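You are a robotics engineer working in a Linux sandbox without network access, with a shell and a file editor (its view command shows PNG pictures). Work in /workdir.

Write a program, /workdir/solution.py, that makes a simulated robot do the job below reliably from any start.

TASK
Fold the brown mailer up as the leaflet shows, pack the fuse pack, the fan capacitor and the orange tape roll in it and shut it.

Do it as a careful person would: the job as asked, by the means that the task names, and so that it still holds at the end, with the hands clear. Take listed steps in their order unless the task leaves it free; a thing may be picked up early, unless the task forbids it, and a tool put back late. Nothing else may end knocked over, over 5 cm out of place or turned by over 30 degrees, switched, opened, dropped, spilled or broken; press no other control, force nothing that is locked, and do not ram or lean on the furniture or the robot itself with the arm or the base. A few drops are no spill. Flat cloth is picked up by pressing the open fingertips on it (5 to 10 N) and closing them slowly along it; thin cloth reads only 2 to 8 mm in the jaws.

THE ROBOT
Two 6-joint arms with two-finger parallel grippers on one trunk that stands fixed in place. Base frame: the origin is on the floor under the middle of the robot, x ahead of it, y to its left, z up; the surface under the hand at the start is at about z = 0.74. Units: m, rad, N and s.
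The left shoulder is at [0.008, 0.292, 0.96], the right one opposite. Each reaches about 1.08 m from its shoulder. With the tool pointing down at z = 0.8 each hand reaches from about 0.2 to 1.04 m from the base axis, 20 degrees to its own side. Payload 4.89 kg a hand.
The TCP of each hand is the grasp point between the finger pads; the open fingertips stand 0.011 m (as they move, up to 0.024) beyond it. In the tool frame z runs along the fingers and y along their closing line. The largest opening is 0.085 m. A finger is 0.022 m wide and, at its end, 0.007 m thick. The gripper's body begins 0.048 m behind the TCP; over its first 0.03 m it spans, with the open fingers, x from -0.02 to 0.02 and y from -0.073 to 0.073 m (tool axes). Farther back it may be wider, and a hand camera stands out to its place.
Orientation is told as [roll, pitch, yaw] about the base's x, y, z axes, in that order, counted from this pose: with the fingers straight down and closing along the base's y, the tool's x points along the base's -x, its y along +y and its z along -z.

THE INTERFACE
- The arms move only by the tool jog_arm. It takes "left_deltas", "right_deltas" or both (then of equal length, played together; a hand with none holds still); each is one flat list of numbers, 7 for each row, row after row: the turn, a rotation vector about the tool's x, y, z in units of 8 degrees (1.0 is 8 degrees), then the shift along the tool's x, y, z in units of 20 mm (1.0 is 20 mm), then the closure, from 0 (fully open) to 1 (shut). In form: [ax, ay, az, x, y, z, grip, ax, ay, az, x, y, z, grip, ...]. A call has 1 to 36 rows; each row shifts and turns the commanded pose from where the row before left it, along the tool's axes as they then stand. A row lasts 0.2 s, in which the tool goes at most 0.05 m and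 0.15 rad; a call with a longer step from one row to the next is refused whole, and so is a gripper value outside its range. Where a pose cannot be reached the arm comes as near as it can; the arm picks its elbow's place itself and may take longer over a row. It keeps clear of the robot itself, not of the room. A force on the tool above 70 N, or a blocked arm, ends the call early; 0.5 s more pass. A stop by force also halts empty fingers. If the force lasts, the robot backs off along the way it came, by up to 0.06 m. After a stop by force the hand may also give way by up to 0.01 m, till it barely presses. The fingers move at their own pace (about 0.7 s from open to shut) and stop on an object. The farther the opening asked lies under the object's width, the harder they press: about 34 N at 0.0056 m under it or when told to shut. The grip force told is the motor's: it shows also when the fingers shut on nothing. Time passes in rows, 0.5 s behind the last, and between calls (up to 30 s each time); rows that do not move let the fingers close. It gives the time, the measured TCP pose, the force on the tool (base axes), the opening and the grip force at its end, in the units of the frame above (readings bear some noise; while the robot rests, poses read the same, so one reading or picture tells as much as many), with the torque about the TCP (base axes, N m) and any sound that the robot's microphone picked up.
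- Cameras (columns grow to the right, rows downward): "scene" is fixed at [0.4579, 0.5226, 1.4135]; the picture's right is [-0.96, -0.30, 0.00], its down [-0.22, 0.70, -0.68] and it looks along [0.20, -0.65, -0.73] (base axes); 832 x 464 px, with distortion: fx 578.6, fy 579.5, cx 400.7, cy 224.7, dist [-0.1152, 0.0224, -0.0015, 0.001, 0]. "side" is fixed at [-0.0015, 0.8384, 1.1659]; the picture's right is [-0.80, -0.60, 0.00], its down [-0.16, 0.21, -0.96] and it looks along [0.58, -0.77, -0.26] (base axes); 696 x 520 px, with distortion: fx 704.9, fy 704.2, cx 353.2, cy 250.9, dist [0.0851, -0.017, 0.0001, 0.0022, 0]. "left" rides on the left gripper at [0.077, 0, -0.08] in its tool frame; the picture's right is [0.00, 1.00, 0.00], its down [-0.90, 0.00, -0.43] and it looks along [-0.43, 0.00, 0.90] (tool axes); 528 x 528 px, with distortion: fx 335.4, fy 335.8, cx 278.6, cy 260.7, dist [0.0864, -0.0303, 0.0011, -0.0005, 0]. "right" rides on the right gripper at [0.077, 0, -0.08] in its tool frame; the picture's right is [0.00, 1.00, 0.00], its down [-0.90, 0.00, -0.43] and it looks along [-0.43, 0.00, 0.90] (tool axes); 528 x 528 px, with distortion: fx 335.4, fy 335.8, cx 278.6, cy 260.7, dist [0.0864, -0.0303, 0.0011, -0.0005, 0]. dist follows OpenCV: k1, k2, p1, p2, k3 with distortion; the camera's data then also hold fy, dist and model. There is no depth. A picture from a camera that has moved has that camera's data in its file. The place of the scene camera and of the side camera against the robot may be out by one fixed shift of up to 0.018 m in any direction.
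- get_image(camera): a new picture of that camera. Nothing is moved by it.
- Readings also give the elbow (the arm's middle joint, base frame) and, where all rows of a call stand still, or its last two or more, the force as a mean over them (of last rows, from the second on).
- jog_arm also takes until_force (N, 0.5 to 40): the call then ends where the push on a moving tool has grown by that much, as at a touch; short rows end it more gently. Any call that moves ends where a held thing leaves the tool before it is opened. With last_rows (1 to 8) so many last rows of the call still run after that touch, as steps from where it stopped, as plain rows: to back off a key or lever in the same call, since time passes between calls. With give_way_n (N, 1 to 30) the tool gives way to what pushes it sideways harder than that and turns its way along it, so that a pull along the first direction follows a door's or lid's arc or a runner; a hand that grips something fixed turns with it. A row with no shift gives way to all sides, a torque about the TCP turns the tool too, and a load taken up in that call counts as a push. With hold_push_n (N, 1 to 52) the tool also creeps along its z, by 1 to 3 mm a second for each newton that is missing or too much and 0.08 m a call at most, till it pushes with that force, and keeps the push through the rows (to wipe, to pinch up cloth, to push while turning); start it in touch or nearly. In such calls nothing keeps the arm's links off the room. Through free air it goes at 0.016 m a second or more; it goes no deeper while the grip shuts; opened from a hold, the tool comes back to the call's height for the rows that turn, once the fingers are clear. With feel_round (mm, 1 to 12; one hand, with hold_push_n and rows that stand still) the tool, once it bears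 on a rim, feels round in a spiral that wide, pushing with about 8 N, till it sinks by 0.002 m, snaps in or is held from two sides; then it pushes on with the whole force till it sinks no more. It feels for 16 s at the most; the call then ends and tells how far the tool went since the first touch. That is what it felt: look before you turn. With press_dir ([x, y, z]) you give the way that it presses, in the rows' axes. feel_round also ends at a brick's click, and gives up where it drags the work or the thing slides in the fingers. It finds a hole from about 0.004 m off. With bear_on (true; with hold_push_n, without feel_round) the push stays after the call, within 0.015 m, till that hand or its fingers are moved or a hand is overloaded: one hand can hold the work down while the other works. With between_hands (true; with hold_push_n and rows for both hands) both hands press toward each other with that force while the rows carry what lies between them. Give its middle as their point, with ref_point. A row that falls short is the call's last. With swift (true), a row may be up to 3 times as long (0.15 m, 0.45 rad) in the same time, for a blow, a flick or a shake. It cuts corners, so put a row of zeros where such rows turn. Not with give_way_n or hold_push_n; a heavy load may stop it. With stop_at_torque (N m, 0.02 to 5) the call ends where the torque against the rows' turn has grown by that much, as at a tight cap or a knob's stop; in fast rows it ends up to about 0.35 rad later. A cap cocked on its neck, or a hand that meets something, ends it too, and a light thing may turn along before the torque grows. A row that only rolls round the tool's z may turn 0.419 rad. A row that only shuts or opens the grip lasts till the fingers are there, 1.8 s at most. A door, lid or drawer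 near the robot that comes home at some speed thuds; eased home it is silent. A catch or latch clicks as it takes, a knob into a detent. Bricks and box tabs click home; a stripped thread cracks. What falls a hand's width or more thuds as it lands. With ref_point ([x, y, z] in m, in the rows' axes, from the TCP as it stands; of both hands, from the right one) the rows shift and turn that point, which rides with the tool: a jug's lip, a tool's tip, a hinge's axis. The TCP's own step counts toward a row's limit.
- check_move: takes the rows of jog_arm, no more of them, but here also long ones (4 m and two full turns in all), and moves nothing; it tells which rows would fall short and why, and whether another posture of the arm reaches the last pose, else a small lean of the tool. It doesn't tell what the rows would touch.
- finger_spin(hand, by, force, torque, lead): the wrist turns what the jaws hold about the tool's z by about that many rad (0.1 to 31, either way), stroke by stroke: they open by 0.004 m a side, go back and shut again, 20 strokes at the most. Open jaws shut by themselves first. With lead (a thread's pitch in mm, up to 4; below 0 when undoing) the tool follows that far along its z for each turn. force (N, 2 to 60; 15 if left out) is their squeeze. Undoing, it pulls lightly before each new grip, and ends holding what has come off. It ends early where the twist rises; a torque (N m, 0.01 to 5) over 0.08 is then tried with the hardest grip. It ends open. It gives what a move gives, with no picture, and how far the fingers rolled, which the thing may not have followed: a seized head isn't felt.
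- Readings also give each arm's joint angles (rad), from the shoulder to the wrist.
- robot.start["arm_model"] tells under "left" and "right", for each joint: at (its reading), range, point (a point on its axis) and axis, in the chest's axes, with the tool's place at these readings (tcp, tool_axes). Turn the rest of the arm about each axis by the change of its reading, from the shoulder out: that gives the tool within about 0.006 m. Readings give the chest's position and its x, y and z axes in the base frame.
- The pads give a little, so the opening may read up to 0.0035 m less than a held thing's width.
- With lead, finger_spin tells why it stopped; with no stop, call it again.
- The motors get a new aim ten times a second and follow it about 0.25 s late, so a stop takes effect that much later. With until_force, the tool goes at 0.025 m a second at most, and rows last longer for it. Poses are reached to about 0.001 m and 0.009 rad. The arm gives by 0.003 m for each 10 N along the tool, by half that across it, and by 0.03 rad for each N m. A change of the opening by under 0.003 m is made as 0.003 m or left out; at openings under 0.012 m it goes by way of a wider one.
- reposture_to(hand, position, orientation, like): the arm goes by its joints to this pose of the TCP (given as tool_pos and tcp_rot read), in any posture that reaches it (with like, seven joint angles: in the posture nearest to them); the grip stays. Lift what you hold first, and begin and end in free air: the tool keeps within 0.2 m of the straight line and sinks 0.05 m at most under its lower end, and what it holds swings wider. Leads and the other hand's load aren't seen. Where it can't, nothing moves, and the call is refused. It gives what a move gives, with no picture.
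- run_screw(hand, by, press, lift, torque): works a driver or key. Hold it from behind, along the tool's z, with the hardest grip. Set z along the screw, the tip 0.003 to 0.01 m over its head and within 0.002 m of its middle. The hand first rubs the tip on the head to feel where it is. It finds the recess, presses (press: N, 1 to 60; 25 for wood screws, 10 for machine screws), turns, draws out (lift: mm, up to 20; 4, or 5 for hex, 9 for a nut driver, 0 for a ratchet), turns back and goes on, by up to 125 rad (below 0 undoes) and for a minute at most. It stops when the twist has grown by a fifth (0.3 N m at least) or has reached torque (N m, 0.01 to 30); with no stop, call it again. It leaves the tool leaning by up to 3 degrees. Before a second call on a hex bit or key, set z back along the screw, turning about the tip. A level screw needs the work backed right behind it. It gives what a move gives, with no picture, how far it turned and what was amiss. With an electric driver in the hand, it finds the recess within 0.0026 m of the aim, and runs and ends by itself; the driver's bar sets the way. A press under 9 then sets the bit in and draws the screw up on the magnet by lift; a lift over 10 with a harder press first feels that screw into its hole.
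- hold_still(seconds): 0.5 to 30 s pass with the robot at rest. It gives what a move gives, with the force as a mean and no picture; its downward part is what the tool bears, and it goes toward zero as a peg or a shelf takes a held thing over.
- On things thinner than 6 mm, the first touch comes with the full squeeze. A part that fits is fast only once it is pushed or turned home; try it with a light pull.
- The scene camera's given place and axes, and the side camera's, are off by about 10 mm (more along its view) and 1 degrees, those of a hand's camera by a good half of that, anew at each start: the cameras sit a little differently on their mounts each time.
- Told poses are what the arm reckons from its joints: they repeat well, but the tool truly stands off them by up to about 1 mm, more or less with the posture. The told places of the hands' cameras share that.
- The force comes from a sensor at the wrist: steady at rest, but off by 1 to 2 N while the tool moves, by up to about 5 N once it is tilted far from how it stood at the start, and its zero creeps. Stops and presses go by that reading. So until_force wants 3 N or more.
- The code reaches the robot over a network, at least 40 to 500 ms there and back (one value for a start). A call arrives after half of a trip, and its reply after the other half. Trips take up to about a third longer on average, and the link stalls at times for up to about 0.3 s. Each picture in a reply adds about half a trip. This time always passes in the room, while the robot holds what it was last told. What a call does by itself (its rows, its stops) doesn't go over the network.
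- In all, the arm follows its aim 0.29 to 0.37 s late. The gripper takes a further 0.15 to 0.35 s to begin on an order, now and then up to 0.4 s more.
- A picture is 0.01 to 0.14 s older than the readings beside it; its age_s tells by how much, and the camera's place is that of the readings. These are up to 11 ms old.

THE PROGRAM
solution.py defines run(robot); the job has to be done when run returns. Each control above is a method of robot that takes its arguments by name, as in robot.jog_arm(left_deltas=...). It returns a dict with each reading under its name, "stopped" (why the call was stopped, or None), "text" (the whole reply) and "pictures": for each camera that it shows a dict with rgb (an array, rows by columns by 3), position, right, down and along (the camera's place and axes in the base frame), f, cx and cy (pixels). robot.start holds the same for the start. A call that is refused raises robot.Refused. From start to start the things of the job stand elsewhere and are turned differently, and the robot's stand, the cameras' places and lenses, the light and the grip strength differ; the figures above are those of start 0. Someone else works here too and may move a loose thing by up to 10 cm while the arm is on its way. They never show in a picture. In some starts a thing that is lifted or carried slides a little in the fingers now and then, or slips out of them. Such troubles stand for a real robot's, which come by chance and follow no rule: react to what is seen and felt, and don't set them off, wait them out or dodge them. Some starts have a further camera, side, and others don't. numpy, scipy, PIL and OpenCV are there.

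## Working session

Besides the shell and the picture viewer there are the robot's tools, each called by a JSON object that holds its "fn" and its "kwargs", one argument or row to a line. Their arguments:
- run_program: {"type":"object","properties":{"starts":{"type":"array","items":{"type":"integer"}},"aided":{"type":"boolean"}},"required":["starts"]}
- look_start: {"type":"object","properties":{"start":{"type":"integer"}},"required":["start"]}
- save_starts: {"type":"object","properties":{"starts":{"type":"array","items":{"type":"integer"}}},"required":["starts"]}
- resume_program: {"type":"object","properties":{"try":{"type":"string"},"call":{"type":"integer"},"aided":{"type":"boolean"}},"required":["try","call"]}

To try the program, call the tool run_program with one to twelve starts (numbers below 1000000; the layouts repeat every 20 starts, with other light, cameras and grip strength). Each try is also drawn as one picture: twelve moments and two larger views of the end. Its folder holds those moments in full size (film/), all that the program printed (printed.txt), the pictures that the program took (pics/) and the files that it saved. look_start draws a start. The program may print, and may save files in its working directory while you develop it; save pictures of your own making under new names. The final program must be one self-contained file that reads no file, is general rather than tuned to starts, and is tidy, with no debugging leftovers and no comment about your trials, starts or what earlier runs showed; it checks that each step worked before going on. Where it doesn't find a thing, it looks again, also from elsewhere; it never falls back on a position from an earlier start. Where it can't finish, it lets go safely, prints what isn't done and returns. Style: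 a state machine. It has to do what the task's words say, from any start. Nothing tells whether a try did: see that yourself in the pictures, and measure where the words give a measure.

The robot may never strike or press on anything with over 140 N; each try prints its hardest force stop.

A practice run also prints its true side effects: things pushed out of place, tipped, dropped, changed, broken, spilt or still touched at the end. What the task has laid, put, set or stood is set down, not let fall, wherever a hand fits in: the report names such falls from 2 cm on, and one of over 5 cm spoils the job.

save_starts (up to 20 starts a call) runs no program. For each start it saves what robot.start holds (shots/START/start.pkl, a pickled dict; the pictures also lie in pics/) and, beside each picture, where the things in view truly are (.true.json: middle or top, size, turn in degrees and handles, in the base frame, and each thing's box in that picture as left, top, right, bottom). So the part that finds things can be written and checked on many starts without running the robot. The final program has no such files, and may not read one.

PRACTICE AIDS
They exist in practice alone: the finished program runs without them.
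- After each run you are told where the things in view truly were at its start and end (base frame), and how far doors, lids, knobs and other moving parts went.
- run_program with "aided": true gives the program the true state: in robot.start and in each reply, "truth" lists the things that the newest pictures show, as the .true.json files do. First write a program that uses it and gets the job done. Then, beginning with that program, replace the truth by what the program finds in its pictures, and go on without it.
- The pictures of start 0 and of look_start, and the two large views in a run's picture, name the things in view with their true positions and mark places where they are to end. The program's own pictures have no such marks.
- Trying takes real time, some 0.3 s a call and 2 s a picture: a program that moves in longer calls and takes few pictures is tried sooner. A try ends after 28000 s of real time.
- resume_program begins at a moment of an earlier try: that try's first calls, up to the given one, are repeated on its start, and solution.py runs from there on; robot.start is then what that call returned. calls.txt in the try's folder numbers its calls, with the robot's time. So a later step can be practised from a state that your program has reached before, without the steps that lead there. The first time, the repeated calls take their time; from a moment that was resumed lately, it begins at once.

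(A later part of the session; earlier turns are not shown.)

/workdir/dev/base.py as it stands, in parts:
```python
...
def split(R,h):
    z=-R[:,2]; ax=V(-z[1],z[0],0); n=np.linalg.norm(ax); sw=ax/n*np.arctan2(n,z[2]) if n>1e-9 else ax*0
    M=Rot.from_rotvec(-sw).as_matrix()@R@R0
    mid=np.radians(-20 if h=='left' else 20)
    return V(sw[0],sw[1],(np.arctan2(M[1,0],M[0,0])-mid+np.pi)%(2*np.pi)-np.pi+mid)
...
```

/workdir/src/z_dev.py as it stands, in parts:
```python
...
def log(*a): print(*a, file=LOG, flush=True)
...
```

```bash
cd /workdir; cat src/a_head.py src/c_arms.py src/d_poses.py; ls runs/051_start63 runs/051_start63/film
```

```text
"""Fold a roll-end mailer, pack three things into it and shut it.

Lengths are in mm and angles in degrees. "World" is the robot's base frame with z counted from the table top.
The box frame sits under the middle of the mailer's floor: X along its long side, Y toward the lid, z up.
"""
import re
from collections import Counter, namedtuple
from contextlib import suppress
from functools import partial

import cv2
import numpy as np
from scipy.optimize import least_squares
from scipy.spatial.transform import Rotation

HANDS = ('left', 'right')
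SIDE = {'left': -1, 'right': 1}             # the end of the box (sign of X) that a hand works at
OTHER = {'left': 'right', 'right': 'left'}
TABLE_Z = 740.0
CARD = 3.0


class Trouble(Exception):
    """A step did not work."""


# ---------------------------------------------------------------- geometry

def vec(*values):
    return np.array(values, float)


def unit(v):
    return np.asarray(v, float) / np.linalg.norm(v)


def sin(angle):
    return np.sin(np.radians(angle))


def cos(angle):
    return np.cos(np.radians(angle))


def turn(axis, angle):
    return Rotation.from_euler(axis, angle, degrees=True).as_matrix()


def wrap(angle, period=360):
    return (angle + period / 2) % period - period / 2


class Frame(namedtuple('Frame', 'x y yaw')):
    """A place and a heading on the table."""

    @property
    def origin(self):
        return vec(self.x, self.y, 0)

    @property
    def axes(self):
        return turn('z', self.yaw)

    def to_world(self, points):
        return np.asarray(points, float) @ self.axes.T + self.origin

    def to_local(self, points):
        return (np.asarray(points, float) - self.origin) @ self.axes


WORLD = Frame(0, 0, 0)


# ---------------------------------------------------------------- moving the arms

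FULL_OPENING = 85
SHUT_TIP = vec(0, 0, 24)
CAMERA, CAMERA_TILT = vec(77, 0, -80), 25.4
DOWN = np.diag([-1.0, 1.0, -1.0])
FRONT, LEFT, RIGHT = vec(0, -1, 0), vec(-1, 0, 0), vec(1, 0, 0)


class Move(namedtuple('Move', 'point axes opening ref step', defaults=(None, SHUT_TIP, 25))):
    """Bring `ref` (tool frame) to `point`, with the tool's axes and the jaws' opening, by at most `step` a row."""

    def shifted(self, x, y, z):
        return self._replace(point=vec(*self.point) + (x, y, z))

    def slow(self, step):
        return self._replace(step=step)

    def with_opening(self, opening):
        return self._replace(opening=opening)


def tip_reach(opening):
    """How far the fingertips stand beyond the TCP."""
    return 11 + 13 * np.sqrt(max(0, 1 - (opening / FULL_OPENING) ** 2))


def tips(opening, finger=0):
    """The middle between the fingertips, or the inner edge of the tip of finger +1 or -1."""
    return vec(0, finger * opening / 2, tip_reach(opening))


def tool(back, camera):
    """Tool axes with the wrist toward `back` and the camera on the side toward `camera`."""
    z = -unit(back)
    x = unit(camera - z * np.dot(camera, z))
    return np.column_stack([x, np.cross(z, x), z])


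def leaning(side, outward, forward=0):
    """Jaws that close along X, with the wrist leaning out over one end of the box and toward the robot."""
    return tool((side * sin(outward), -sin(forward), cos(outward) * cos(forward)), FRONT)


def finger_toward(axes, direction):
    return 1 if axes[:, 1] @ direction > 0 else -1


def against(point, normal, axes, opening=0, fingers=(-1, 1)):
    """The move that sets a fingertip against the plane through `point` with the outward `normal`."""
    corners = np.array([(x, finger * (opening / 2 + y), tip_reach(opening) - back - bevel) for finger in fingers
                        for y, back in ((0, 0), (7, 0), (13, 6)) for x, bevel in ((-11, 3), (-8, 0), (8, 0), (11, 3))])
    ref = corners[corners[:, 2] > corners[:, 2].max() - 0.1].mean(axis=0)
    return Move(point - normal * ((corners - ref) @ axes.T @ normal).min(), axes, opening, ref)


def swing_and_heading(axes, hand):
    """Coordinates for turning the tool in which the wrist never has to pass its stops."""
    back = -axes[:, 2]
    axis = vec(-back[1], back[0], 0)
    swing = axis * np.arctan2(np.linalg.norm(axis), back[2]) / max(np.linalg.norm(axis), 1e-9)
    rest = Rotation.from_rotvec(-swing).as_matrix() @ axes @ DOWN
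    middle = 20 * SIDE[hand]
    return vec(*np.degrees(swing[:2]), middle + wrap(np.degrees(np.arctan2(rest[1, 0], rest[0, 0])) - middle))


def axes_from(coordinates):
    swing = Rotation.from_rotvec(np.radians([*coordinates[:2], 0])).as_matrix()
    return swing @ turn('z', coordinates[2]) @ DOWN


class Arms:
    """Both arms. Moves, poses and forces are given in `frame`."""
    TURN_PER_ROW = 7

    def __init__(self, robot):
        self.robot, self.reading = robot, robot.start
        self.frame, self.table_z = WORLD, TABLE_Z
        self.aim = dict.fromkeys(HANDS)             # the commanded pose (world), if it isn't the measured one
        self.opening = dict.fromkeys(HANDS, FULL_OPENING)
        self.clicks = 0

    def measured(self, hand):
        return (np.array(self.reading[hand + '_tool_pos']) * 1000 - vec(0, 0, self.table_z),
                Rotation.from_euler('xyz', self.reading[hand + '_tcp_rot']).as_matrix() @ DOWN)

    def here(self, hand, ref=SHUT_TIP, commanded=False):
        """The hand's pose as a move."""
        place, axes = commanded and self.aim[hand] or self.measured(hand)
        return Move(self.frame.to_local(place + axes @ ref), self.frame.axes.T @ axes, None, ref)

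    def force(self, hand):
        return np.array(self.reading[hand + '_ft_force']) @ self.frame.axes

    def width(self, hand):
        return self.reading[hand + '_width'] * 1000

    def grip_force(self, hand):
        return self.reading[hand + '_grasp_force']

    def holds(self, hand):
        return self.grip_force(hand) > 4 and self.width(hand) > 1.5

    def plan(self, hand, moves, counts=None):
        """Rows for jog_arm, the number of rows for each move, and the pose at the end."""
        place, axes = self.aim[hand] or self.measured(hand)
        opening, rows, used = self.opening[hand], [], []
        for k, move in enumerate(moves):
            start, goal = place + axes @ move.ref, self.frame.to_world(move.point)
            first, last = swing_and_heading(axes, hand), swing_and_heading(self.frame.axes @ move.axes, hand)
            need = max(np.linalg.norm(goal - start) / move.step, np.linalg.norm(last - first) / self.TURN_PER_ROW)
            used.append(counts[k] if counts else max(1, int(np.ceil(need - 1e-3))))
            opening = opening if move.opening is None else move.opening
            for share in np.arange(1, used[-1] + 1) / used[-1]:
                new_axes = axes_from(first + (last - first) * share)
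                new_place = start + (goal - start) * share - new_axes @ move.ref
                rows.append([*Rotation.from_matrix(axes.T @ new_axes).as_rotvec() / np.radians(8),
                             *(new_place - place) @ axes / 20, np.clip(1 - opening / FULL_OPENING, 0, 1)])
                place, axes = new_place, new_axes
        return np.array(rows), used, (place, axes)

    def call(self, control, **arguments):
        """Use a control of the robot and listen."""
        try:
            reply = getattr(self.robot, control)(**arguments)
        except self.robot.Refused as refusal:
            self.aim = dict.fromkeys(HANDS)
            raise Trouble(f'a call was refused ({refusal})')
        self.clicks += ' '.join(re.findall(r'heard: .*', reply['text'])).count('click')
        return reply

    def go(self, paths, carrying=False, **options):
        """Play moves, given for each hand. Tells whether a guarded move touched or a carried thing was lost."""
        paths = {hand: moves if isinstance(moves, list) else [moves] for hand, moves in paths.items()}
        plans = {hand: self.plan(hand, moves) for hand, moves in paths.items()}
        if len(paths) == 2 and len(paths['left']) == len(paths['right']):
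            counts = np.maximum(plans['left'][1], plans['right'][1]).tolist()
            plans = {hand: self.plan(hand, moves, counts) for hand, moves in paths.items()}
        total = max(len(plan[0]) for plan in plans.values())
        rows = {hand: np.vstack([plan[0]] + [plan[0][-1] * vec(0, 0, 0, 0, 0, 0, 1)] * (total - len(plan[0])))
                for hand, plan in plans.items()}
        for first in range(0, total, 36):
            self.reading = self.call('jog_arm', **options, **{
                hand + '_deltas': rows[hand][first:first + 36].ravel().tolist() for hand in paths})
            text = self.reading['text']
            cut_short = self.reading['stopped'] or 'out of reach' in text
            if cut_short:
                break
        row = re.search(r'in row (\d+)', text) if cut_short else None
        done = first + int(row.group(1)) - 1 if row else total - 1
        for hand, plan in plans.items():
            self.opening[hand] = FULL_OPENING * (1 - rows[hand][min(done, total - 1), 6])
            self.aim[hand] = None if cut_short else plan[2]
            if not cut_short and not options:
                self.correct_drift(hand, abs(rows[hand][:, 3:6]).sum() * 20)
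        self.report(paths)  #DEV
        if not cut_short:
            return False
        if 'out of reach' in text:
            raise Trouble('a pose is out of reach')
        if 'left the tool' in text and (not carrying or all(map(self.holds, paths))):
            left = {hand: moves[min(len(moves) - 1, np.searchsorted(np.cumsum(plans[hand][1]), done, 'right')):]
                    for hand, moves in paths.items()}
            return self.go(left, **options)
        if 'left the tool' in text or 'until_force' in options:
            return True
        raise Trouble(f'the arm was stopped ({self.reading["stopped"]})')

    def correct_drift(self, hand, travel):
        """In free air the measured pose is the commanded one: pull the reckoning toward it."""
        if np.linalg.norm(self.force(hand)) < 2.5:
            (place, axes), (true_place, true_axes) = self.aim[hand], self.measured(hand)
            share = 0.8 if travel > 60 else 0.4 if travel > 15 else 0.2 if travel > 1 else 0
            error = Rotation.from_matrix(axes.T @ true_axes).as_rotvec()
            self.aim[hand] = (place + share * (true_place - place),
                              axes @ Rotation.from_rotvec(0.3 * share * error).as_matrix())

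    def grip(self, hand, opening):
        self.go({hand: [self.here(hand, commanded=True).with_opening(opening)] * 6})

    def bear_down(self, hand, force):
        """Shift the aim until the hand presses straight down with this force."""
        for _ in range(2):
            shift = (self.force(hand) - vec(0, 0, force)) * 0.27
            self.go({hand: [self.here(hand, commanded=True).shifted(*np.clip(shift, -8, 8)).slow(4)] * 3})

    def back_out(self, hand, opening, distance, *then):
        """Open the jaws where they are, draw them back along the fingers and go on."""
        here = self.here(hand).with_opening(opening)
        self.go({hand: [here] * 4 + [here.shifted(*-distance * here.axes[:, 2]), *then]})

    def wait(self, seconds):
        self.reading = self.call('hold_still', seconds=seconds)


# ---------------------------------------------------------------- where the fingers go on the card (box frame)

PIVOT = vec(0, 40, 0)                       # the middle of the smallest circle round the blank
LID_HINGE, LID_DEPTH = vec(0, 55, 74.5), 104.5
HOLD_X = -30                                # where the left hand holds the front wall
WALL_X = 89.5                               # the middle of a rolled side wall


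def forward(angle):
    """The direction of a panel that has risen by `angle` from lying toward the robot."""
    return vec(0, -cos(angle), sin(angle))


def backward(angle):
    """The direction of a panel that has risen by `angle` from lying away from the robot."""
    return vec(0, cos(angle), sin(angle))


def fork(angle, lean, radius, offset):
    """Open jaws round the front edge, as floor and front wall rise as one about the back crease."""
    point = vec(HOLD_X, 54, 1.5) + radius * forward(angle) + offset * forward(angle + 90) + 20 * forward(lean + 90)
    return Move(point, tool(forward(lean), LEFT), 40, tips(40))


def front_grip(floor, wall, slant=25, radius=42, opening=0, offset=0):
    """The left hand on the front wall, with the floor raised about the back crease; both angles from the table."""
    point = vec(HOLD_X, 54, 1.5) + 108 * forward(floor) + radius * forward(wall) + offset * forward(wall + 90)
    return Move(point, tool(forward(wall) * cos(slant) + LEFT * sin(slant), LEFT), opening)


def behind_back_wall(angle, gap=0, x=None):
    """The right fingertip against the outside of the back wall."""
    def blend(*values):
        return np.interp(angle, (60, 90, 130, 165), values)
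    axes = tool((blend(.6, .6, .5, .45), blend(.65, .5, .3, .25), blend(.45, .6, .8, .85)),
                vec(blend(.7, .7, 1, 1), blend(-.7, -.7, -.5, 0), 0))
    outside = backward(angle - 90)
    point = vec(blend(65, 50, 25, 15) if x is None else x, 54, 1.5) + 58 * backward(angle)
    return against(point + (1.5 + gap) * outside, outside, axes)


def on_flap(side, root, inward, radius, angle, gap=0):
    """A fingertip behind an ear or a wing, which is hinged at `root` and folded `inward` by `angle`."""
    outward = vec(side, 0, 0)
    outside = sin(angle) * outward - cos(angle) * inward
    swing = np.interp(angle, (0, 30, 170), (0.15, 0, -0.3) if inward[1] < 0 else (-0.1, 0, 0.3))
    point = root + radius * (cos(angle) * outward + sin(angle) * inward) + (1.5 + gap) * outside
    return against(point, outside, tool((0.76 * side, swing, 0.6), FRONT))


def on_ear(side, wall, angle, gap=0):
    """`wall` is 1 for the back wall's ear and -1 for the front wall's."""
    height = np.interp(angle, (0, 45, 170), (18, 20, 24)) if wall > 0 else 40
    return on_flap(side, vec(90 * side, 54 * wall, 1.5 + height), wall * FRONT, 36, angle, gap)


def on_wing(side, angle, gap=0):
    return on_flap(side, LID_HINGE + vec(82 * side, 0, 0) + 52 * backward(84), backward(174), 44, angle, gap)


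def flat_wing(side):
    """Points on a wing that has not been folded."""
    return np.array([[LID_HINGE + side * x * RIGHT + height * backward(77) for x in range(110, 136, 3)]
                     for height in range(45, 70, 3)])


class SideFlap:
    """Finger places on the side flap at one end: outer wall, wall top and inner wall, in a row."""

    def __init__(self, side):
        self.side = side
        self.inner = finger_toward(leaning(side, 0), -side * RIGHT)

    def along(self, angle):
        return vec(self.side * cos(angle), 0, sin(angle))

    def on_inner_wall(self, outer, fold, distance, lean, opening):
        """The inner finger on the inner wall, with the outer wall raised and both top creases bent by `fold`."""
        normal = self.along(outer + 2 * fold - 90)
        point = (vec(93 * self.side, 0, 1.5) + 73 * self.along(outer) + 7 * self.along(outer + fold)
                 + distance * self.along(outer + 2 * fold) + 1.5 * normal)
        return against(point, normal, leaning(self.side, lean), opening, (self.inner,))

    def low(self, x, z):
        """The outer fingertip near the table."""
        return Move((self.side * x, 0, z), leaning(self.side, 50), 50, tips(50, -self.inner), 10)

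    def on_outer_wall(self, angle):
        normal = self.along(angle - 90)
        radius = np.interp(angle, (10, 45, 90), (61, 58, 50))
        point = vec(93 * self.side, 0, 1.5) + radius * self.along(angle) + 1.5 * normal
        return against(point, normal, leaning(self.side, 50), np.interp(angle, (10, 90), (50, 70)), (-self.inner,))

    def squeeze(self, fold):
        """One finger keeps the outer wall upright while the other bends the inner wall down."""
        lean, opening = np.interp(fold, (35, 45, 70, 90), (45, 38, 18, 8)), 60
        for _ in range(4):
            move = self.on_inner_wall(90, fold, 45, lean, opening)
            outer_tip = move.point + move.axes @ (tips(opening, -self.inner) - move.ref)
            opening = np.clip(opening + (95.5 - self.side * outer_tip[0]) / cos(lean), 3, 80)
        return self.on_inner_wall(90, fold, 45, lean, opening)

    def astride(self, x, z, opening, outward=0, forward=16):
        """A finger on either side of the rolled wall. Leaning forward brings the palm's edge down on its top."""
        return Move((self.side * x, 0.9 * forward, z), leaning(self.side, outward, forward), opening, tips(opening), 8)


def tuck_grip(lid, tuck, opening=0, distance=30):
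    """The right hand on the tuck flap from its free edge; `lid` is counted from lying open."""
    direction = backward(lid + tuck)
    point = LID_HINGE + LID_DEPTH * backward(lid) + distance * direction + 15 * RIGHT
    return Move(point, tool(direction * cos(25) + RIGHT * sin(25), RIGHT), opening)


def behind_lid(angle, gap=0):
    def blend(*values):
        return np.interp(angle, (70, 90, 130, 180), values)
    axes = tool((blend(.6, .6, .5, .35), blend(.6, .5, .3, 0), blend(.5, .6, .8, .9)), vec(1, blend(-1, -1, -.5, 0), 0))
    outside = backward(angle - 90)
    point = LID_HINGE + blend(45, 40, 20, 10) * RIGHT + 82 * backward(angle) + (1.5 + gap) * outside
    return against(point, outside, axes)


def over_tuck_crease(ajar, tuck):
    """One fingertip on the lid, which stands `ajar`, and one on the tuck flap."""
    crease = LID_HINGE + LID_DEPTH * forward(ajar)
    on_top = crease - 30 * forward(ajar) + 1.5 * forward(ajar + 90)
    on_tuck = crease + 37 * forward(ajar - tuck) + 1.5 * forward(ajar - tuck + 90)
    span = on_top - on_tuck
    opening = np.linalg.norm(span)
    return Move((on_top + on_tuck) / 2, tool((0, -span[2], span[1]), RIGHT), opening, tips(opening), 6)


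def on_lid(ajar, lean, before, opening):
    """The rear finger on the lid, `before` its front edge."""
    axes = tool((0, -sin(lean), cos(lean)), RIGHT)
    point = LID_HINGE + (LID_DEPTH - before) * forward(ajar) + 1.5 * forward(ajar + 90)
    return Move(point, axes, opening, tips(opening, finger_toward(axes, -FRONT)), 6)


def viewpoint(place, heading, pitch):
    """The camera at a place, looking down and by `pitch` toward `heading`."""
    return Move(place, turn('z', heading) @ turn('y', CAMERA_TILT - pitch) @ DOWN, FULL_OPENING, CAMERA, 35)


def rectangle(x0, x1, y0, y1):
    return np.array([(x0, y0), (x1, y0), (x1, y1), (x0, y1)])
runs/051_start63:
calls.txt
film
film.png
log.txt
pic_002.pkl
pic_003.pkl
pic_005.pkl
pic_006.pkl
pic_013.pkl
pic_014.pkl
pic_016.pkl
pic_017.pkl
pic_020.pkl
pic_031.pkl
pic_042.pkl
pic_051.pkl
pic_052.pkl
pic_054.pkl
pic_055.pkl
pic_060.pkl
pic_061.pkl
pic_063.pkl
pic_064.pkl
pic_067.pkl
pic_069.pkl
pic_072.pkl
pic_074.pkl
pic_094.pkl
pic_172.pkl
pic_175.pkl
pic_176.pkl
pic_178.pkl
pic_179.pkl
pic_182.pkl
pic_187.pkl
pic_190.pkl
pic_204.pkl
pic_207.pkl
pic_208.pkl
pic_210.pkl
pic_211.pkl
pic_214.pkl
pic_219.pkl
pic_222.pkl
pic_232.pkl
pic_235.pkl
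pic_236.pkl
pic_238.pkl
pic_239.pkl
pic_242.pkl
pic_246.pkl
pic_249.pkl
pic_259.pkl
pic_270.pkl
pic_277.pkl
pic_284.pkl
pic_291.pkl
pics
printed.txt
solution.py
state_000.pkl
state_006.pkl
state_011.pkl
state_017.pkl
state_049.pkl
state_055.pkl
state_058.pkl
state_064.pkl
state_075.pkl
state_092.pkl
state_095.pkl
state_105.pkl
state_119.pkl
state_136.pkl
state_149.pkl
state_169.pkl
state_201.pkl
state_229.pkl
state_256.pkl
state_260.pkl

runs/051_start63/film:
00_0s.png
01_25s.png
02_63s.png
03_89s.png
04_119s.png
05_155s.png
06_221s.png
07_276s.png
08_348s.png
09_435s.png
10_600s.png
11_653s.png
```

View /workdir/runs/051_start63/film.png

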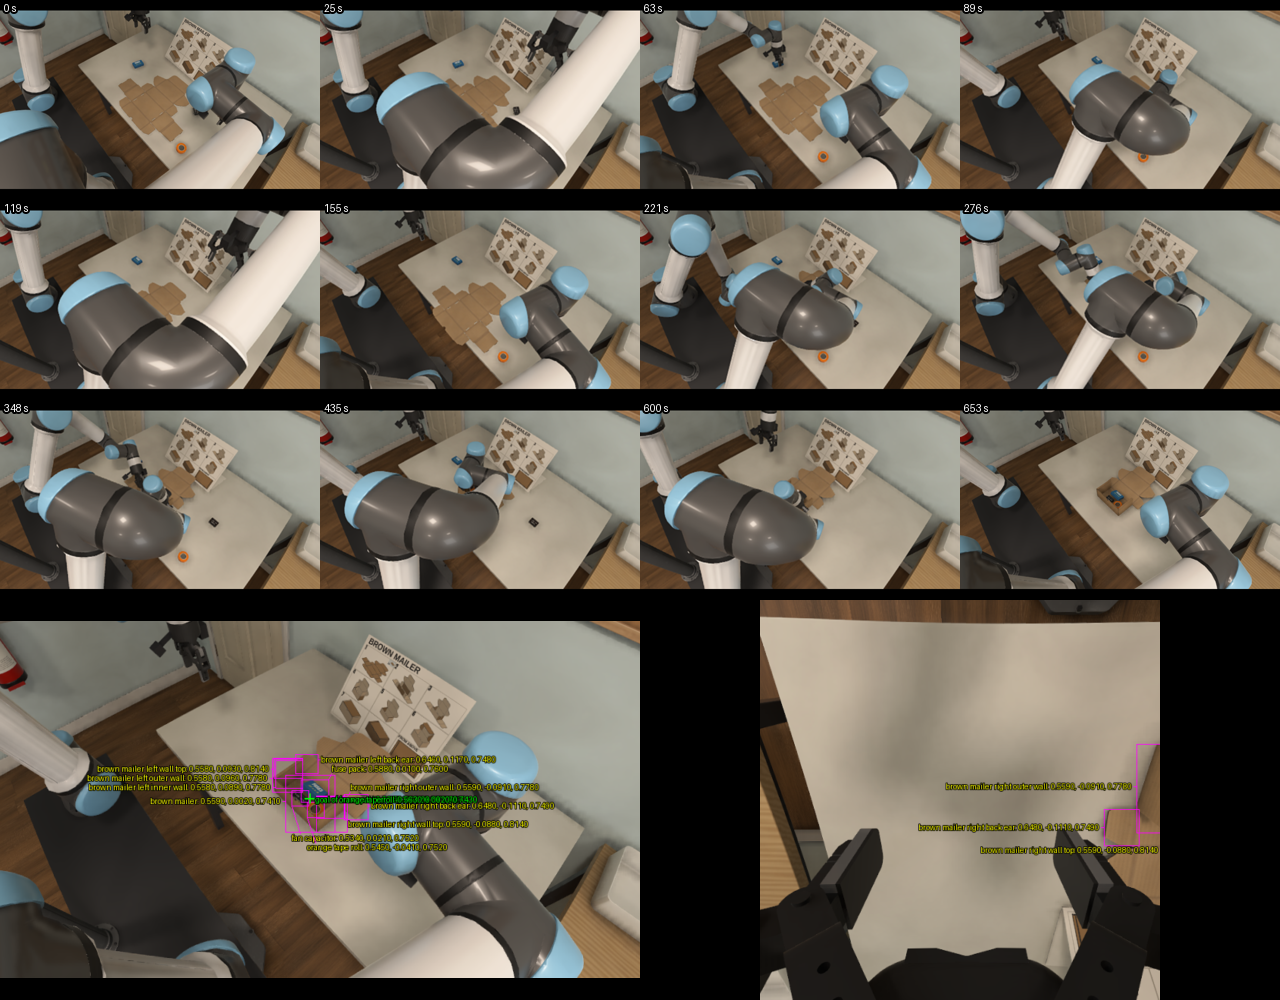

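```bash
cd /workdir; ls runs/051_start63/pics | head -40; for r in runs/051_start6[0-8] runs/051_start7*; do echo $r; grep -E 'raise_walls:(1038|1040|1047|1048|1050|1055)|crease_back_wall:1094' $r/log.txt | cut -c1-130; done | head -90
```

```text
000_left.json
000_left.png
000_right.json
000_right.png
000_scene.json
000_scene.png
000_side.json
000_side.png
002_left.json
002_left.png
003_right.json
003_right.png
006_left.json
006_left.png
007_right.json
007_right.png
017_left.json
017_left.png
018_right.json
018_right.png
020_left.json
020_left.png
021_right.json
021_right.png
025_right.json
025_right.png
040_left.json
040_left.png
055_right.json
055_right.png
067_left.json
067_left.png
068_right.json
068_right.png
070_left.json
070_left.png
071_right.json
071_right.png
078_left.json
078_left.png
runs/051_start60
70 raise_walls:1038 l[-30 70 149]e[0 0 -2]w10.3/1 F[2 0 1][1 -1 22]  
71 raise_walls:1040 l[-30 68 150]e[0 0 -1]w2.8/17 F[0 0 1][1 -1 22]  
73 raise_walls:1047 l[-30 68 152]e[0 1 1]w3.2/17 F[2 2 1][1 -1 0]  
74 raise_walls:1048 l[-30 169 100]e[0 1 3]w2.8/18 F[5 4 8][1 -1 1]  
76 raise_walls:1050 l[-30 28 149]e[0 0 0]w2.8/17 F[1 1 1][1 -1 1]  
79 raise_walls:1055 l[-30 -32 38]e[0 1 0]w2.8/18 F[3 1 1][1 -1 1]  
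87 crease_back_wall:1094 r[21 10 39]e[3 6 8]w0.0/17 F[-4 -12 1][10 10 17]  
88 crease_back_wall:1094 r[20 8 37]e[4 7 11]w0.0/12 F[-3 -11 1][10 9 24]  
89 crease_back_wall:1094 r[20 6 35]e[5 7 13]w0.0/12 F[-4 -10 1][14 8 30]  
runs/051_start61
89 raise_walls:1038 l[-30 71 149]e[0 1 -1]w10.1/0 F[0 -2 1][-1 -2 25]  
90 raise_walls:1040 l[-31 67 150]e[-1 0 -1]w2.9/19 F[-1 -1 -2][-1 -2 25]  
92 raise_walls:1047 l[-30 68 152]e[0 1 1]w3.2/19 F[0 1 0][-2 0 1]  
93 raise_walls:1048 l[-30 169 100]e[0 1 3]w2.9/19 F[1 1 8][-2 -1 1]  
95 raise_walls:1050 l[-30 28 150]e[0 0 1]w2.9/19 F[0 0 -1][-2 0 1]  
98 raise_walls:1055 l[-30 -33 37]e[0 0 0]w3.2/20 F[0 0 2][-2 0 1]  
106 crease_back_wall:1094 r[21 10 39]e[3 6 8]w0.0/18 F[-3 -9 -1][6 9 16]  
107 crease_back_wall:1094 r[20 7 37]e[3 6 11]w0.0/14 F[-4 -9 -2][7 9 23]  
108 crease_back_wall:1094 r[19 6 35]e[4 7 13]w0.0/14 F[-4 -9 -2][9 8 29]  
109 crease_back_wall:1094 r[19 5 33]e[4 7 16]w0.0/14 F[-3 -8 -2][8 8 34]  
runs/051_start63
81 raise_walls:1038 l[-30 70 150]e[0 0 0]w9.2/0 F[1 -1 3][-1 -2 25]  
82 raise_walls:1040 l[-30 66 150]e[0 -1 -1]w2.8/25 F[4 -1 2][-1 -2 24]  
84 raise_walls:1047 l[-30 67 151]e[0 0 0]w2.8/25 F[1 -1 4][-1 1 0]  
85 raise_walls:1048 l[-31 169 101]e[-1 1 3]w3.2/25 F[2 3 13][-1 1 0]  
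87 raise_walls:1050 l[-31 28 149]e[-1 0 0]w2.8/25 F[1 1 2][0 2 0]  
90 raise_walls:1055 l[-31 -33 38]e[-1 0 0]w2.8/25 F[2 0 5][0 2 0]  
98 crease_back_wall:1094 r[18 4 31]e[0 0 0]w0.0/22 F[2 0 2][-1 2 0]  
99 crease_back_wall:1094 r[16 2 26]e[0 0 0]w0.0/21 F[2 0 2][0 1 1]  
100 crease_back_wall:1094 r[15 0 22]e[0 0 0]w0.0/22 F[2 0 2][0 1 0]  
101 crease_back_wall:1094 r[15 -2 17]e[0 0 0]w0.0/22 F[2 0 2][0 1 0]  
102 crease_back_wall:1094 r[15 -3 13]e[0 0 0]w0.0/22 F[2 0 2][0 1 0]  
runs/051_start64
99 raise_walls:1038 l[-30 71 152]e[0 1 1]w10.4/0 F[-1 -1 0][-1 -2 23]  
100 raise_walls:1040 l[-30 67 151]e[0 0 0]w2.8/19 F[-2 -1 4][-1 -1 23]  
102 raise_walls:1047 l[-30 67 151]e[0 0 0]w2.8/20 F[-1 0 4][-3 -2 0]  
103 raise_walls:1048 l[-31 169 100]e[-1 1 3]w3.2/20 F[0 3 10][-2 -2 0]  
105 raise_walls:1050 l[-31 27 150]e[-1 -1 1]w2.8/19 F[0 0 6][-2 -2 -1]  
108 raise_walls:1055 l[-31 -33 37]e[-1 0 -1]w3.2/19 F[0 1 2][-2 -2 0]  
116 crease_back_wall:1094 r[20 8 39]e[2 5 7]w0.0/19 F[-4 -7 0][4 5 15]  
117 crease_back_wall:1094 r[19 7 36]e[2 6 10]w0.0/19 F[-4 -7 -2][4 4 22]  
118 crease_back_wall:1094 r[18 5 34]e[3 6 13]w0.0/19 F[-4 -7 -4][5 6 26]  
119 crease_back_wall:1094 r[17 4 32]e[2 6 14]w0.0/14 F[-4 -6 -6][6 4 31]  
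runs/051_start65
91 raise_walls:1038 l[-30 70 152]e[0 0 1]w10.8/1 F[0 -1 0][-1 -2 24]  
92 raise_walls:1040 l[-30 68 151]e[0 0 0]w2.9/18 F[-1 0 2][-1 -1 24]  
94 raise_walls:1047 l[-30 68 151]e[0 1 0]w2.9/17 F[-1 -1 3][0 0 1]  
95 raise_walls:1048 l[-30 169 100]e[0 1 3]w2.9/17 F[1 1 9][-1 0 0]  
97 raise_walls:1050 l[-30 28 150]e[0 0 1]w2.9/17 F[-2 1 3][0 0 1]  
100 raise_walls:1055 l[-30 -33 38]e[0 0 0]w3.2/17 F[1 -1 1][0 0 1]  
108 crease_back_wall:1094 r[20 9 39]e[2 5 8]w0.0/12 F[-6 -6 -1][7 8 17]  
109 crease_back_wall:1094 r[19 7 37]e[2 5 11]w0.0/13 F[-6 -6 -3][7 7 24]  
110 crease_back_wall:1094 r[18 5 35]e[3 6 13]w0.0/13 F[-6 -5 -5][8 7 30]  
runs/051_start67
78 raise_walls:1038 l[-30 71 151]e[0 1 1]w9.6/0 F[0 1 -1][1 -1 22]  
79 raise_walls:1040 l[-30 66 151]e[0 -1 0]w2.7/33 F[-1 1 0][1 -1 22]  
81 raise_walls:1047 l[-30 67 151]e[0 0 1]w2.7/33 F[-1 2 1][0 0 0]  
82 raise_walls:1048 l[-31 169 100]e[-1 1 3]w3.3/33 F[-1 4 9][0 0 0]  
84 raise_walls:1050 l[-31 27 150]e[-1 -1 1]w2.7/33 F[0 0 0][0 -1 0]  
87 raise_walls:1055 l[-30 -32 38]e[0 1 0]w3.3/33 F[-1 1 0][1 0 1]  
95 crease_back_wall:1094 r[21 9 39]e[3 6 8]w0.0/23 F[-7 -11 -1][8 11 16]  
96 crease_back_wall:1094 r[20 7 37]e[4 6 11]w0.0/28 F[-7 -11 -1][11 10 22]  
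97 crease_back_wall:1094 r[20 5 35]e[5 6 13]w0.0/28 F[-8 -11 -1][14 8 30]  
runs/051_start68
80 raise_walls:1038 l[-30 70 151]e[0 0 0]w10.5/1 F[-1 -2 1][1 -3 24]  
81 raise_walls:1040 l[-31 67 150]e[-1 0 -1]w2.7/20 F[-3 -2 0][1 -4 24]  
83 raise_walls:1047 l[-30 69 150]e[0 2 -1]w3.2/20 F[-2 0 1][0 -1 -1]  
84 raise_walls:1048 l[-31 169 100]e[-1 0 3]w2.7/19 F[-2 4 10][0 -1 0]  
86 raise_walls:1050 l[-31 27 150]e[-1 -1 0]w2.7/20 F[-1 -1 0][0 -1 0]  
89 raise_walls:1055 l[-30 -32 39]e[0 1 1]w3.2/20 F[-2 2 2][0 -1 0]  
97 crease_back_wall:1094 r[21 10 40]e[3 6 8]w0.0/20 F[-6 -12 2][8 11 14]  
98 crease_back_wall:1094 r[20 8 37]e[3 7 11]w0.0/15 F[-6 -12 2][11 9 22]  
99 crease_back_wall:1094 r[19 6 35]e[4 7 13]w0.0/15 F[-6 -11 2][12 8 28]  
100 crease_back_wall:1094 r[19 5 33]e[4 7 16]w0.0/15 F[-6 -11 1][10 8 34]  
runs/051_start70
89 raise_walls:1038 l[-30 71 151]e[0 1 0]w10.4/1 F[-1 0 1][0 0 23]  
90 raise_walls:1040 l[-30 67 151]e[0 0 0]w2.8/26 F[1 0 1][-1 0 23]  
92 raise_walls:1047 l[-30 67 151]e[0 0 0]w2.8/26 F[0 1 2][1 1 0]  
93 raise_walls:1048 l[-31 169 100]e[-1 1 3]w3.2/26 F[-1 4 11][0 0 0]  
95 raise_walls:1050 l[-31 27 149]e[-1 -1 0]w2.8/26 F[0 2 0][0 0 0]  
98 raise_walls:1055 l[-30 -33 38]e[0 0 0]w2.8/26 F[-1 1 4][0 1 -1]  
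106 crease_back_wall:1094 r[22 10 40]e[4 6 8]w0.0/21 F[-3 -6 4][10 11 16]  
107 crease_back_wall:1094 r[21 8 37]e[5 6 11]w0.0/21 F[-3 -6 3][10 12 23]  
108 crease_back_wall:1094 r[21 5 35]e[6 6 14]w0.0/21 F[-3 -6 3][14 9 30]  
109 crease_back_wall:1094 r[20 4 33]e[5 6 16]w0.0/21 F[-2 -6 3][13 8 34]  
runs/051_start71
87 raise_walls:1038 l[-31 70 150]e[-1 0 -1]w10.4/0 F[1 0 2][0 -1 24]  
88 raise_walls:1040 l[-29 67 151]e[1 0 0]w2.9/20 F[1 0 1][0 -1 24]  
90 raise_walls:1047 l[-29 67 151]e[1 0 0]w3.2/21 F[1 2 2][0 -4 -1]  
```

```bash
cd /workdir; cat src/z_dev.py; cat mk.py; python3 - <<'E'
import pickle, numpy as np, cv2
ims=[]
for r,n in (('051_start63',94),):
    c,p,t,m,b=pickle.load(open(f'runs/{r}/pic_{n:03d}.pkl','rb')) if False else (None,)*5
E
ls runs/051_start63/pics | sed -n 41,70p; grep -n 'pic right' runs/051_start61/log.txt | head -30; ls dev
```

```text
# ======== development wrapper ========
import pickle, sys, base64, traceback
np.set_printoptions(precision=0, suppress=True, linewidth=250)
LOG = open('log.txt', 'w')
def log(*a): print(*a, file=LOG, flush=True)
SH = {'front wall': 'F', 'back wall': 'B', 'lid': 'L', 'tuck flap': 'T'}
for s_ in HANDS:
    for k_, v_ in {'front ear': 'fe', 'back ear': 'be', 'outer wall': 'o', 'wall top': 't', 'inner wall': 'i', 'lid wing': 'w'}.items(): SH[s_ + ' ' + k_] = s_[0] + v_
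def I(v): return '[' + ' '.join(str(int(round(float(x)))) for x in v) + ']'
class Proxy:
    def __init__(s, rb): s.rb = rb; s.start = rb.start; s.Refused = rb.Refused; s.n = 0; s.th = {}; s.now = {}; s.note(rb.start)
    def note(s, r):
        if r.get('truth'): s.now = {t['name']: t for t in r['truth']}; s.th.update(s.now)
    def __getattr__(s, k):
        f = getattr(s.rb, k)
        def g(**kw):
            s.n += 1
            try: r = f(**kw)
            except s.Refused as e: log('REFUSED', e); raise
            s.note(r)
            if k == 'get_image':
                p = r['pictures'][kw['camera']]; log(s.n, 'pic', kw['camera'])
                if KEEP: pickle.dump((kw['camera'], p, r.get('truth'), JOB.mounts[kw['camera']].__dict__ if kw['camera'] in HANDS else 0, JOB.box and tuple(JOB.box)), open(f'pic_{s.n:03d}.pkl', 'wb'))
            return r
        return g
def ang(rb, fr):
    o = ' '.join(f"{v}{rb.now['brown mailer ' + k]['now']:.0f}" for k, v in SH.items() if 'brown mailer ' + k in rb.now and abs(rb.now['brown mailer ' + k]['now']) >= 2)
    if 'brown mailer' in rb.now and fr:
        m = rb.now['brown mailer']; o += f" |{I(fr.to_local(vec(*m['centre']) * 1e3 - (0, 0, 740)))} y{wrap(m['yaw'] - fr.yaw):.0f} t{m['tilt']}"
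    return o
def report(s, paths):
    f = sys._getframe(2)
    while f.f_code.co_name in ('go', 'grip', 'look', 'bear_down', 'back_out', 'home'): f = f.f_back
    ex = ' '.join(l for l in s.reading['text'].split('\n') if not l.startswith(('time_s', 'left_', 'right_', 'chest', 'stops so far', 'left joints', 'right joints')))
    ex = ex.replace('the force on the tool changed by as much as was asked; the commanded pose now lies on the row', 'TOUCH').split("'s line")[0][:200]
    o = ' '.join(f"{h[0]}{I(s.here(h, m[-1].ref).point)}e{I(s.here(h, m[-1].ref).point - m[-1].point)}w{s.width(h):.1f}/{s.grip_force(h):.0f}" for h, m in paths.items())
    log(s.robot.n, f'{f.f_code.co_name}:{f.f_lineno}', o, 'F' + I(s.force('left')) + I(s.force('right')), ang(s.robot, JOB.box), ex)
Arms.report = report
def plain(x):
    if isinstance(x, Frame): return ('F', *map(float, x))
    if isinstance(x, Thing): return ('T', x.name)
    if isinstance(x, Mount): return ('M', x.error, x.white)
    if isinstance(x, Counter): return ('C', {str(k): v for k, v in x.items()})
    if isinstance(x, dict): return {plain(k): plain(v) for k, v in x.items()}
    if isinstance(x, list): return [plain(v) for v in x]
    return x
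def rich(x):
    if isinstance(x, tuple) and isinstance(x[0], str):
        if x[0] == 'C': return Counter(x[1])
        if x[0] == 'F': return Frame(*x[1:])
        if x[0] == 'T': return [t for t in THINGS if t.name == x[1]][0]
        if x[0] == 'M': m = Mount(); m.error, m.white = x[1:]; return m
    if isinstance(x, dict): return {rich(k): rich(v) for k, v in x.items()}
    if isinstance(x, list): return [rich(v) for v in x]
    return x
class Stop(Exception): pass
def enter(j, state):
    rb = j.robot
    if SCENE and state not in ('survey', 'clear', 'slide', 'feel_table') and not getattr(j, 'fresh', 0): rb.get_image(camera='scene')
    j.fresh = 0
    log(f'== {state} after call {rb.n}', 'box', j.box and I(j.box), 'edge', j.edge and I(j.edge), ang(rb, j.box), {t.name[:4]: I(p) for t, p in j.places.items()}, getattr(j, 'rim', ''),
        {t.name[:4]: I(j.box.to_local(p.origin)[:2]) for t, p in getattr(j, 'inside', {}).items()},
        'true', {n[:4]: I(j.box.to_local(vec(*t['centre']) * 1e3 - (0, 0, 740))) for n, t in rb.th.items() if n in [x.name for x in THINGS]} if state in ('pack', 'wings') else '')
    d = dict(state=state, n=rb.n, job=plain({k: v for k, v in j.__dict__.items() if k not in ('robot', 'arms', 'shots', 'plan')}), arms=plain({k: v for k, v in j.arms.__dict__.items() if k not in ('robot', 'reading')}))
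    pickle.dump(d, open(f'state_{rb.n:03d}.pkl', 'wb'))
    if state == UNTIL: raise Stop
Job.enter = enter
def run(robot):
    global JOB
    rb = Proxy(robot); JOB = j = Job(rb); first = 'survey'
    if RESUME:
        d = pickle.loads(base64.b64decode(RESUME)); j.__dict__.update(rich(d['job'])); j.arms.__dict__.update(rich(d['arms'])); rb.n = d['n']; first = d['state']; j.fresh = 1
    try: j.run(first)
    except Stop: print('dev stop')
    except Exception: traceback.print_exc(file=LOG); raise
    rb.get_image(camera='scene'); log('== end', rb.n, ang(rb, j.box))
#!/usr/bin/env python3
"""mk.py final | mk.py [until=STATE] [resume=DIR:CALL] [scene=0] [extra=FILE]"""
import sys,glob,base64
a=dict(x.split('=') if '=' in x else (x,1) for x in sys.argv[1:])
s=''.join(open(f).read() for f in sorted(glob.glob('/workdir/src/[a-y]_*.py')))
if 'final' in a: s=''.join(l for l in s.splitlines(True) if '#DEV' not in l)
else:
    r=None
    if 'resume' in a:
        d,c=a['resume'].split(':'); r=base64.b64encode(open(glob.glob(f'/workdir/runs/{d}/state_{int(c):03d}.pkl')[0],'rb').read()).decode()
    s+=open('/workdir/src/z_dev.py').read()+f"\nUNTIL={a.get('until')!r}\nSCENE={a.get('scene',1)}\nKEEP=1\nRESUME={r!r}\n"
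    if 'extra' in a: s+=open(a['extra']).read()
open('/workdir/solution.py','w').write(s); compile(s,'s','exec'); print(len(s.splitlines()),'lines')
079_right.json
079_right.png
081_left.json
081_left.png
082_right.json
082_right.png
086_left.json
086_left.png
089_left.json
089_left.png
093_right.json
093_right.png
095_right.json
095_right.png
121_right.json
121_right.png
210_right.json
210_right.png
214_left.json
214_left.png
215_right.json
215_right.png
217_left.json
217_left.png
218_right.json
218_right.png
221_right.json
221_right.png
226_right.json
226_right.png
4:3 pic right
7:6 pic right
18:14 pic right
21:17 pic right
26:20 pic right
48:41 pic right
51:44 pic right
60:51 pic right
63:54 pic right
72:60 pic right
75:63 pic right
84:69 pic right
87:72 pic right
97:80 pic right
99:82 pic right
119:102 pic right
198:180 pic right
203:184 pic right
206:187 pic right
210:190 pic right
215:195 pic right
218:199 pic right
234:213 pic right
239:217 pic right
242:220 pic right
266:241 pic right
271:245 pic right
274:248 pic right
278:251 pic right
282:255 pic right
b.sh
base.py
chroma.py
e1.py
e10.py
e11.py
e12.py
e13.py
e14.py
e15.py
e16.py
e17.py
e2.py
e3.py
e4.py
e5.py
e6.py
e7.py
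e8.py
e9.py
kin.py
l.sh
m.py
mounts.py
r1.py
r2.py
r3.py
roll_stats.py
s1.py
s2.py
s3.py
s4.py
s5.py
s6.py
sv.py
sv2.py
t_cap.py
t_eyes.py
t_things.py
t_wing.py
v.png
vis.py
x1.py
x_wing.py
```

```bash
cd /workdir; python3 - <<'E'
import pickle, numpy as np, cv2,glob,re
ims=[]
for r in sorted(glob.glob('runs/051_start*')):
    L=open(r+'/log.txt').read().split('\n')
    i=[k for k,l in enumerate(L) if l.startswith('== check_place')][0]
    n=int([l for l in L[i:] if 'pic right' in l][0].split()[0])
    c,p,t,m,b=pickle.load(open(f'{r}/pic_{n:03d}.pkl','rb'))
    im=cv2.resize(p['rgb'][:,:,::-1].copy(),(400,400)); cv2.putText(im,r[-2:],(5,25),0,0.8,(0,255,255),2); ims.append(im)
cv2.imwrite('v.png',np.vstack([np.hstack(ims[i:i+4]) for i in (0,4,8)]))
E
```

```text
(no output)
```

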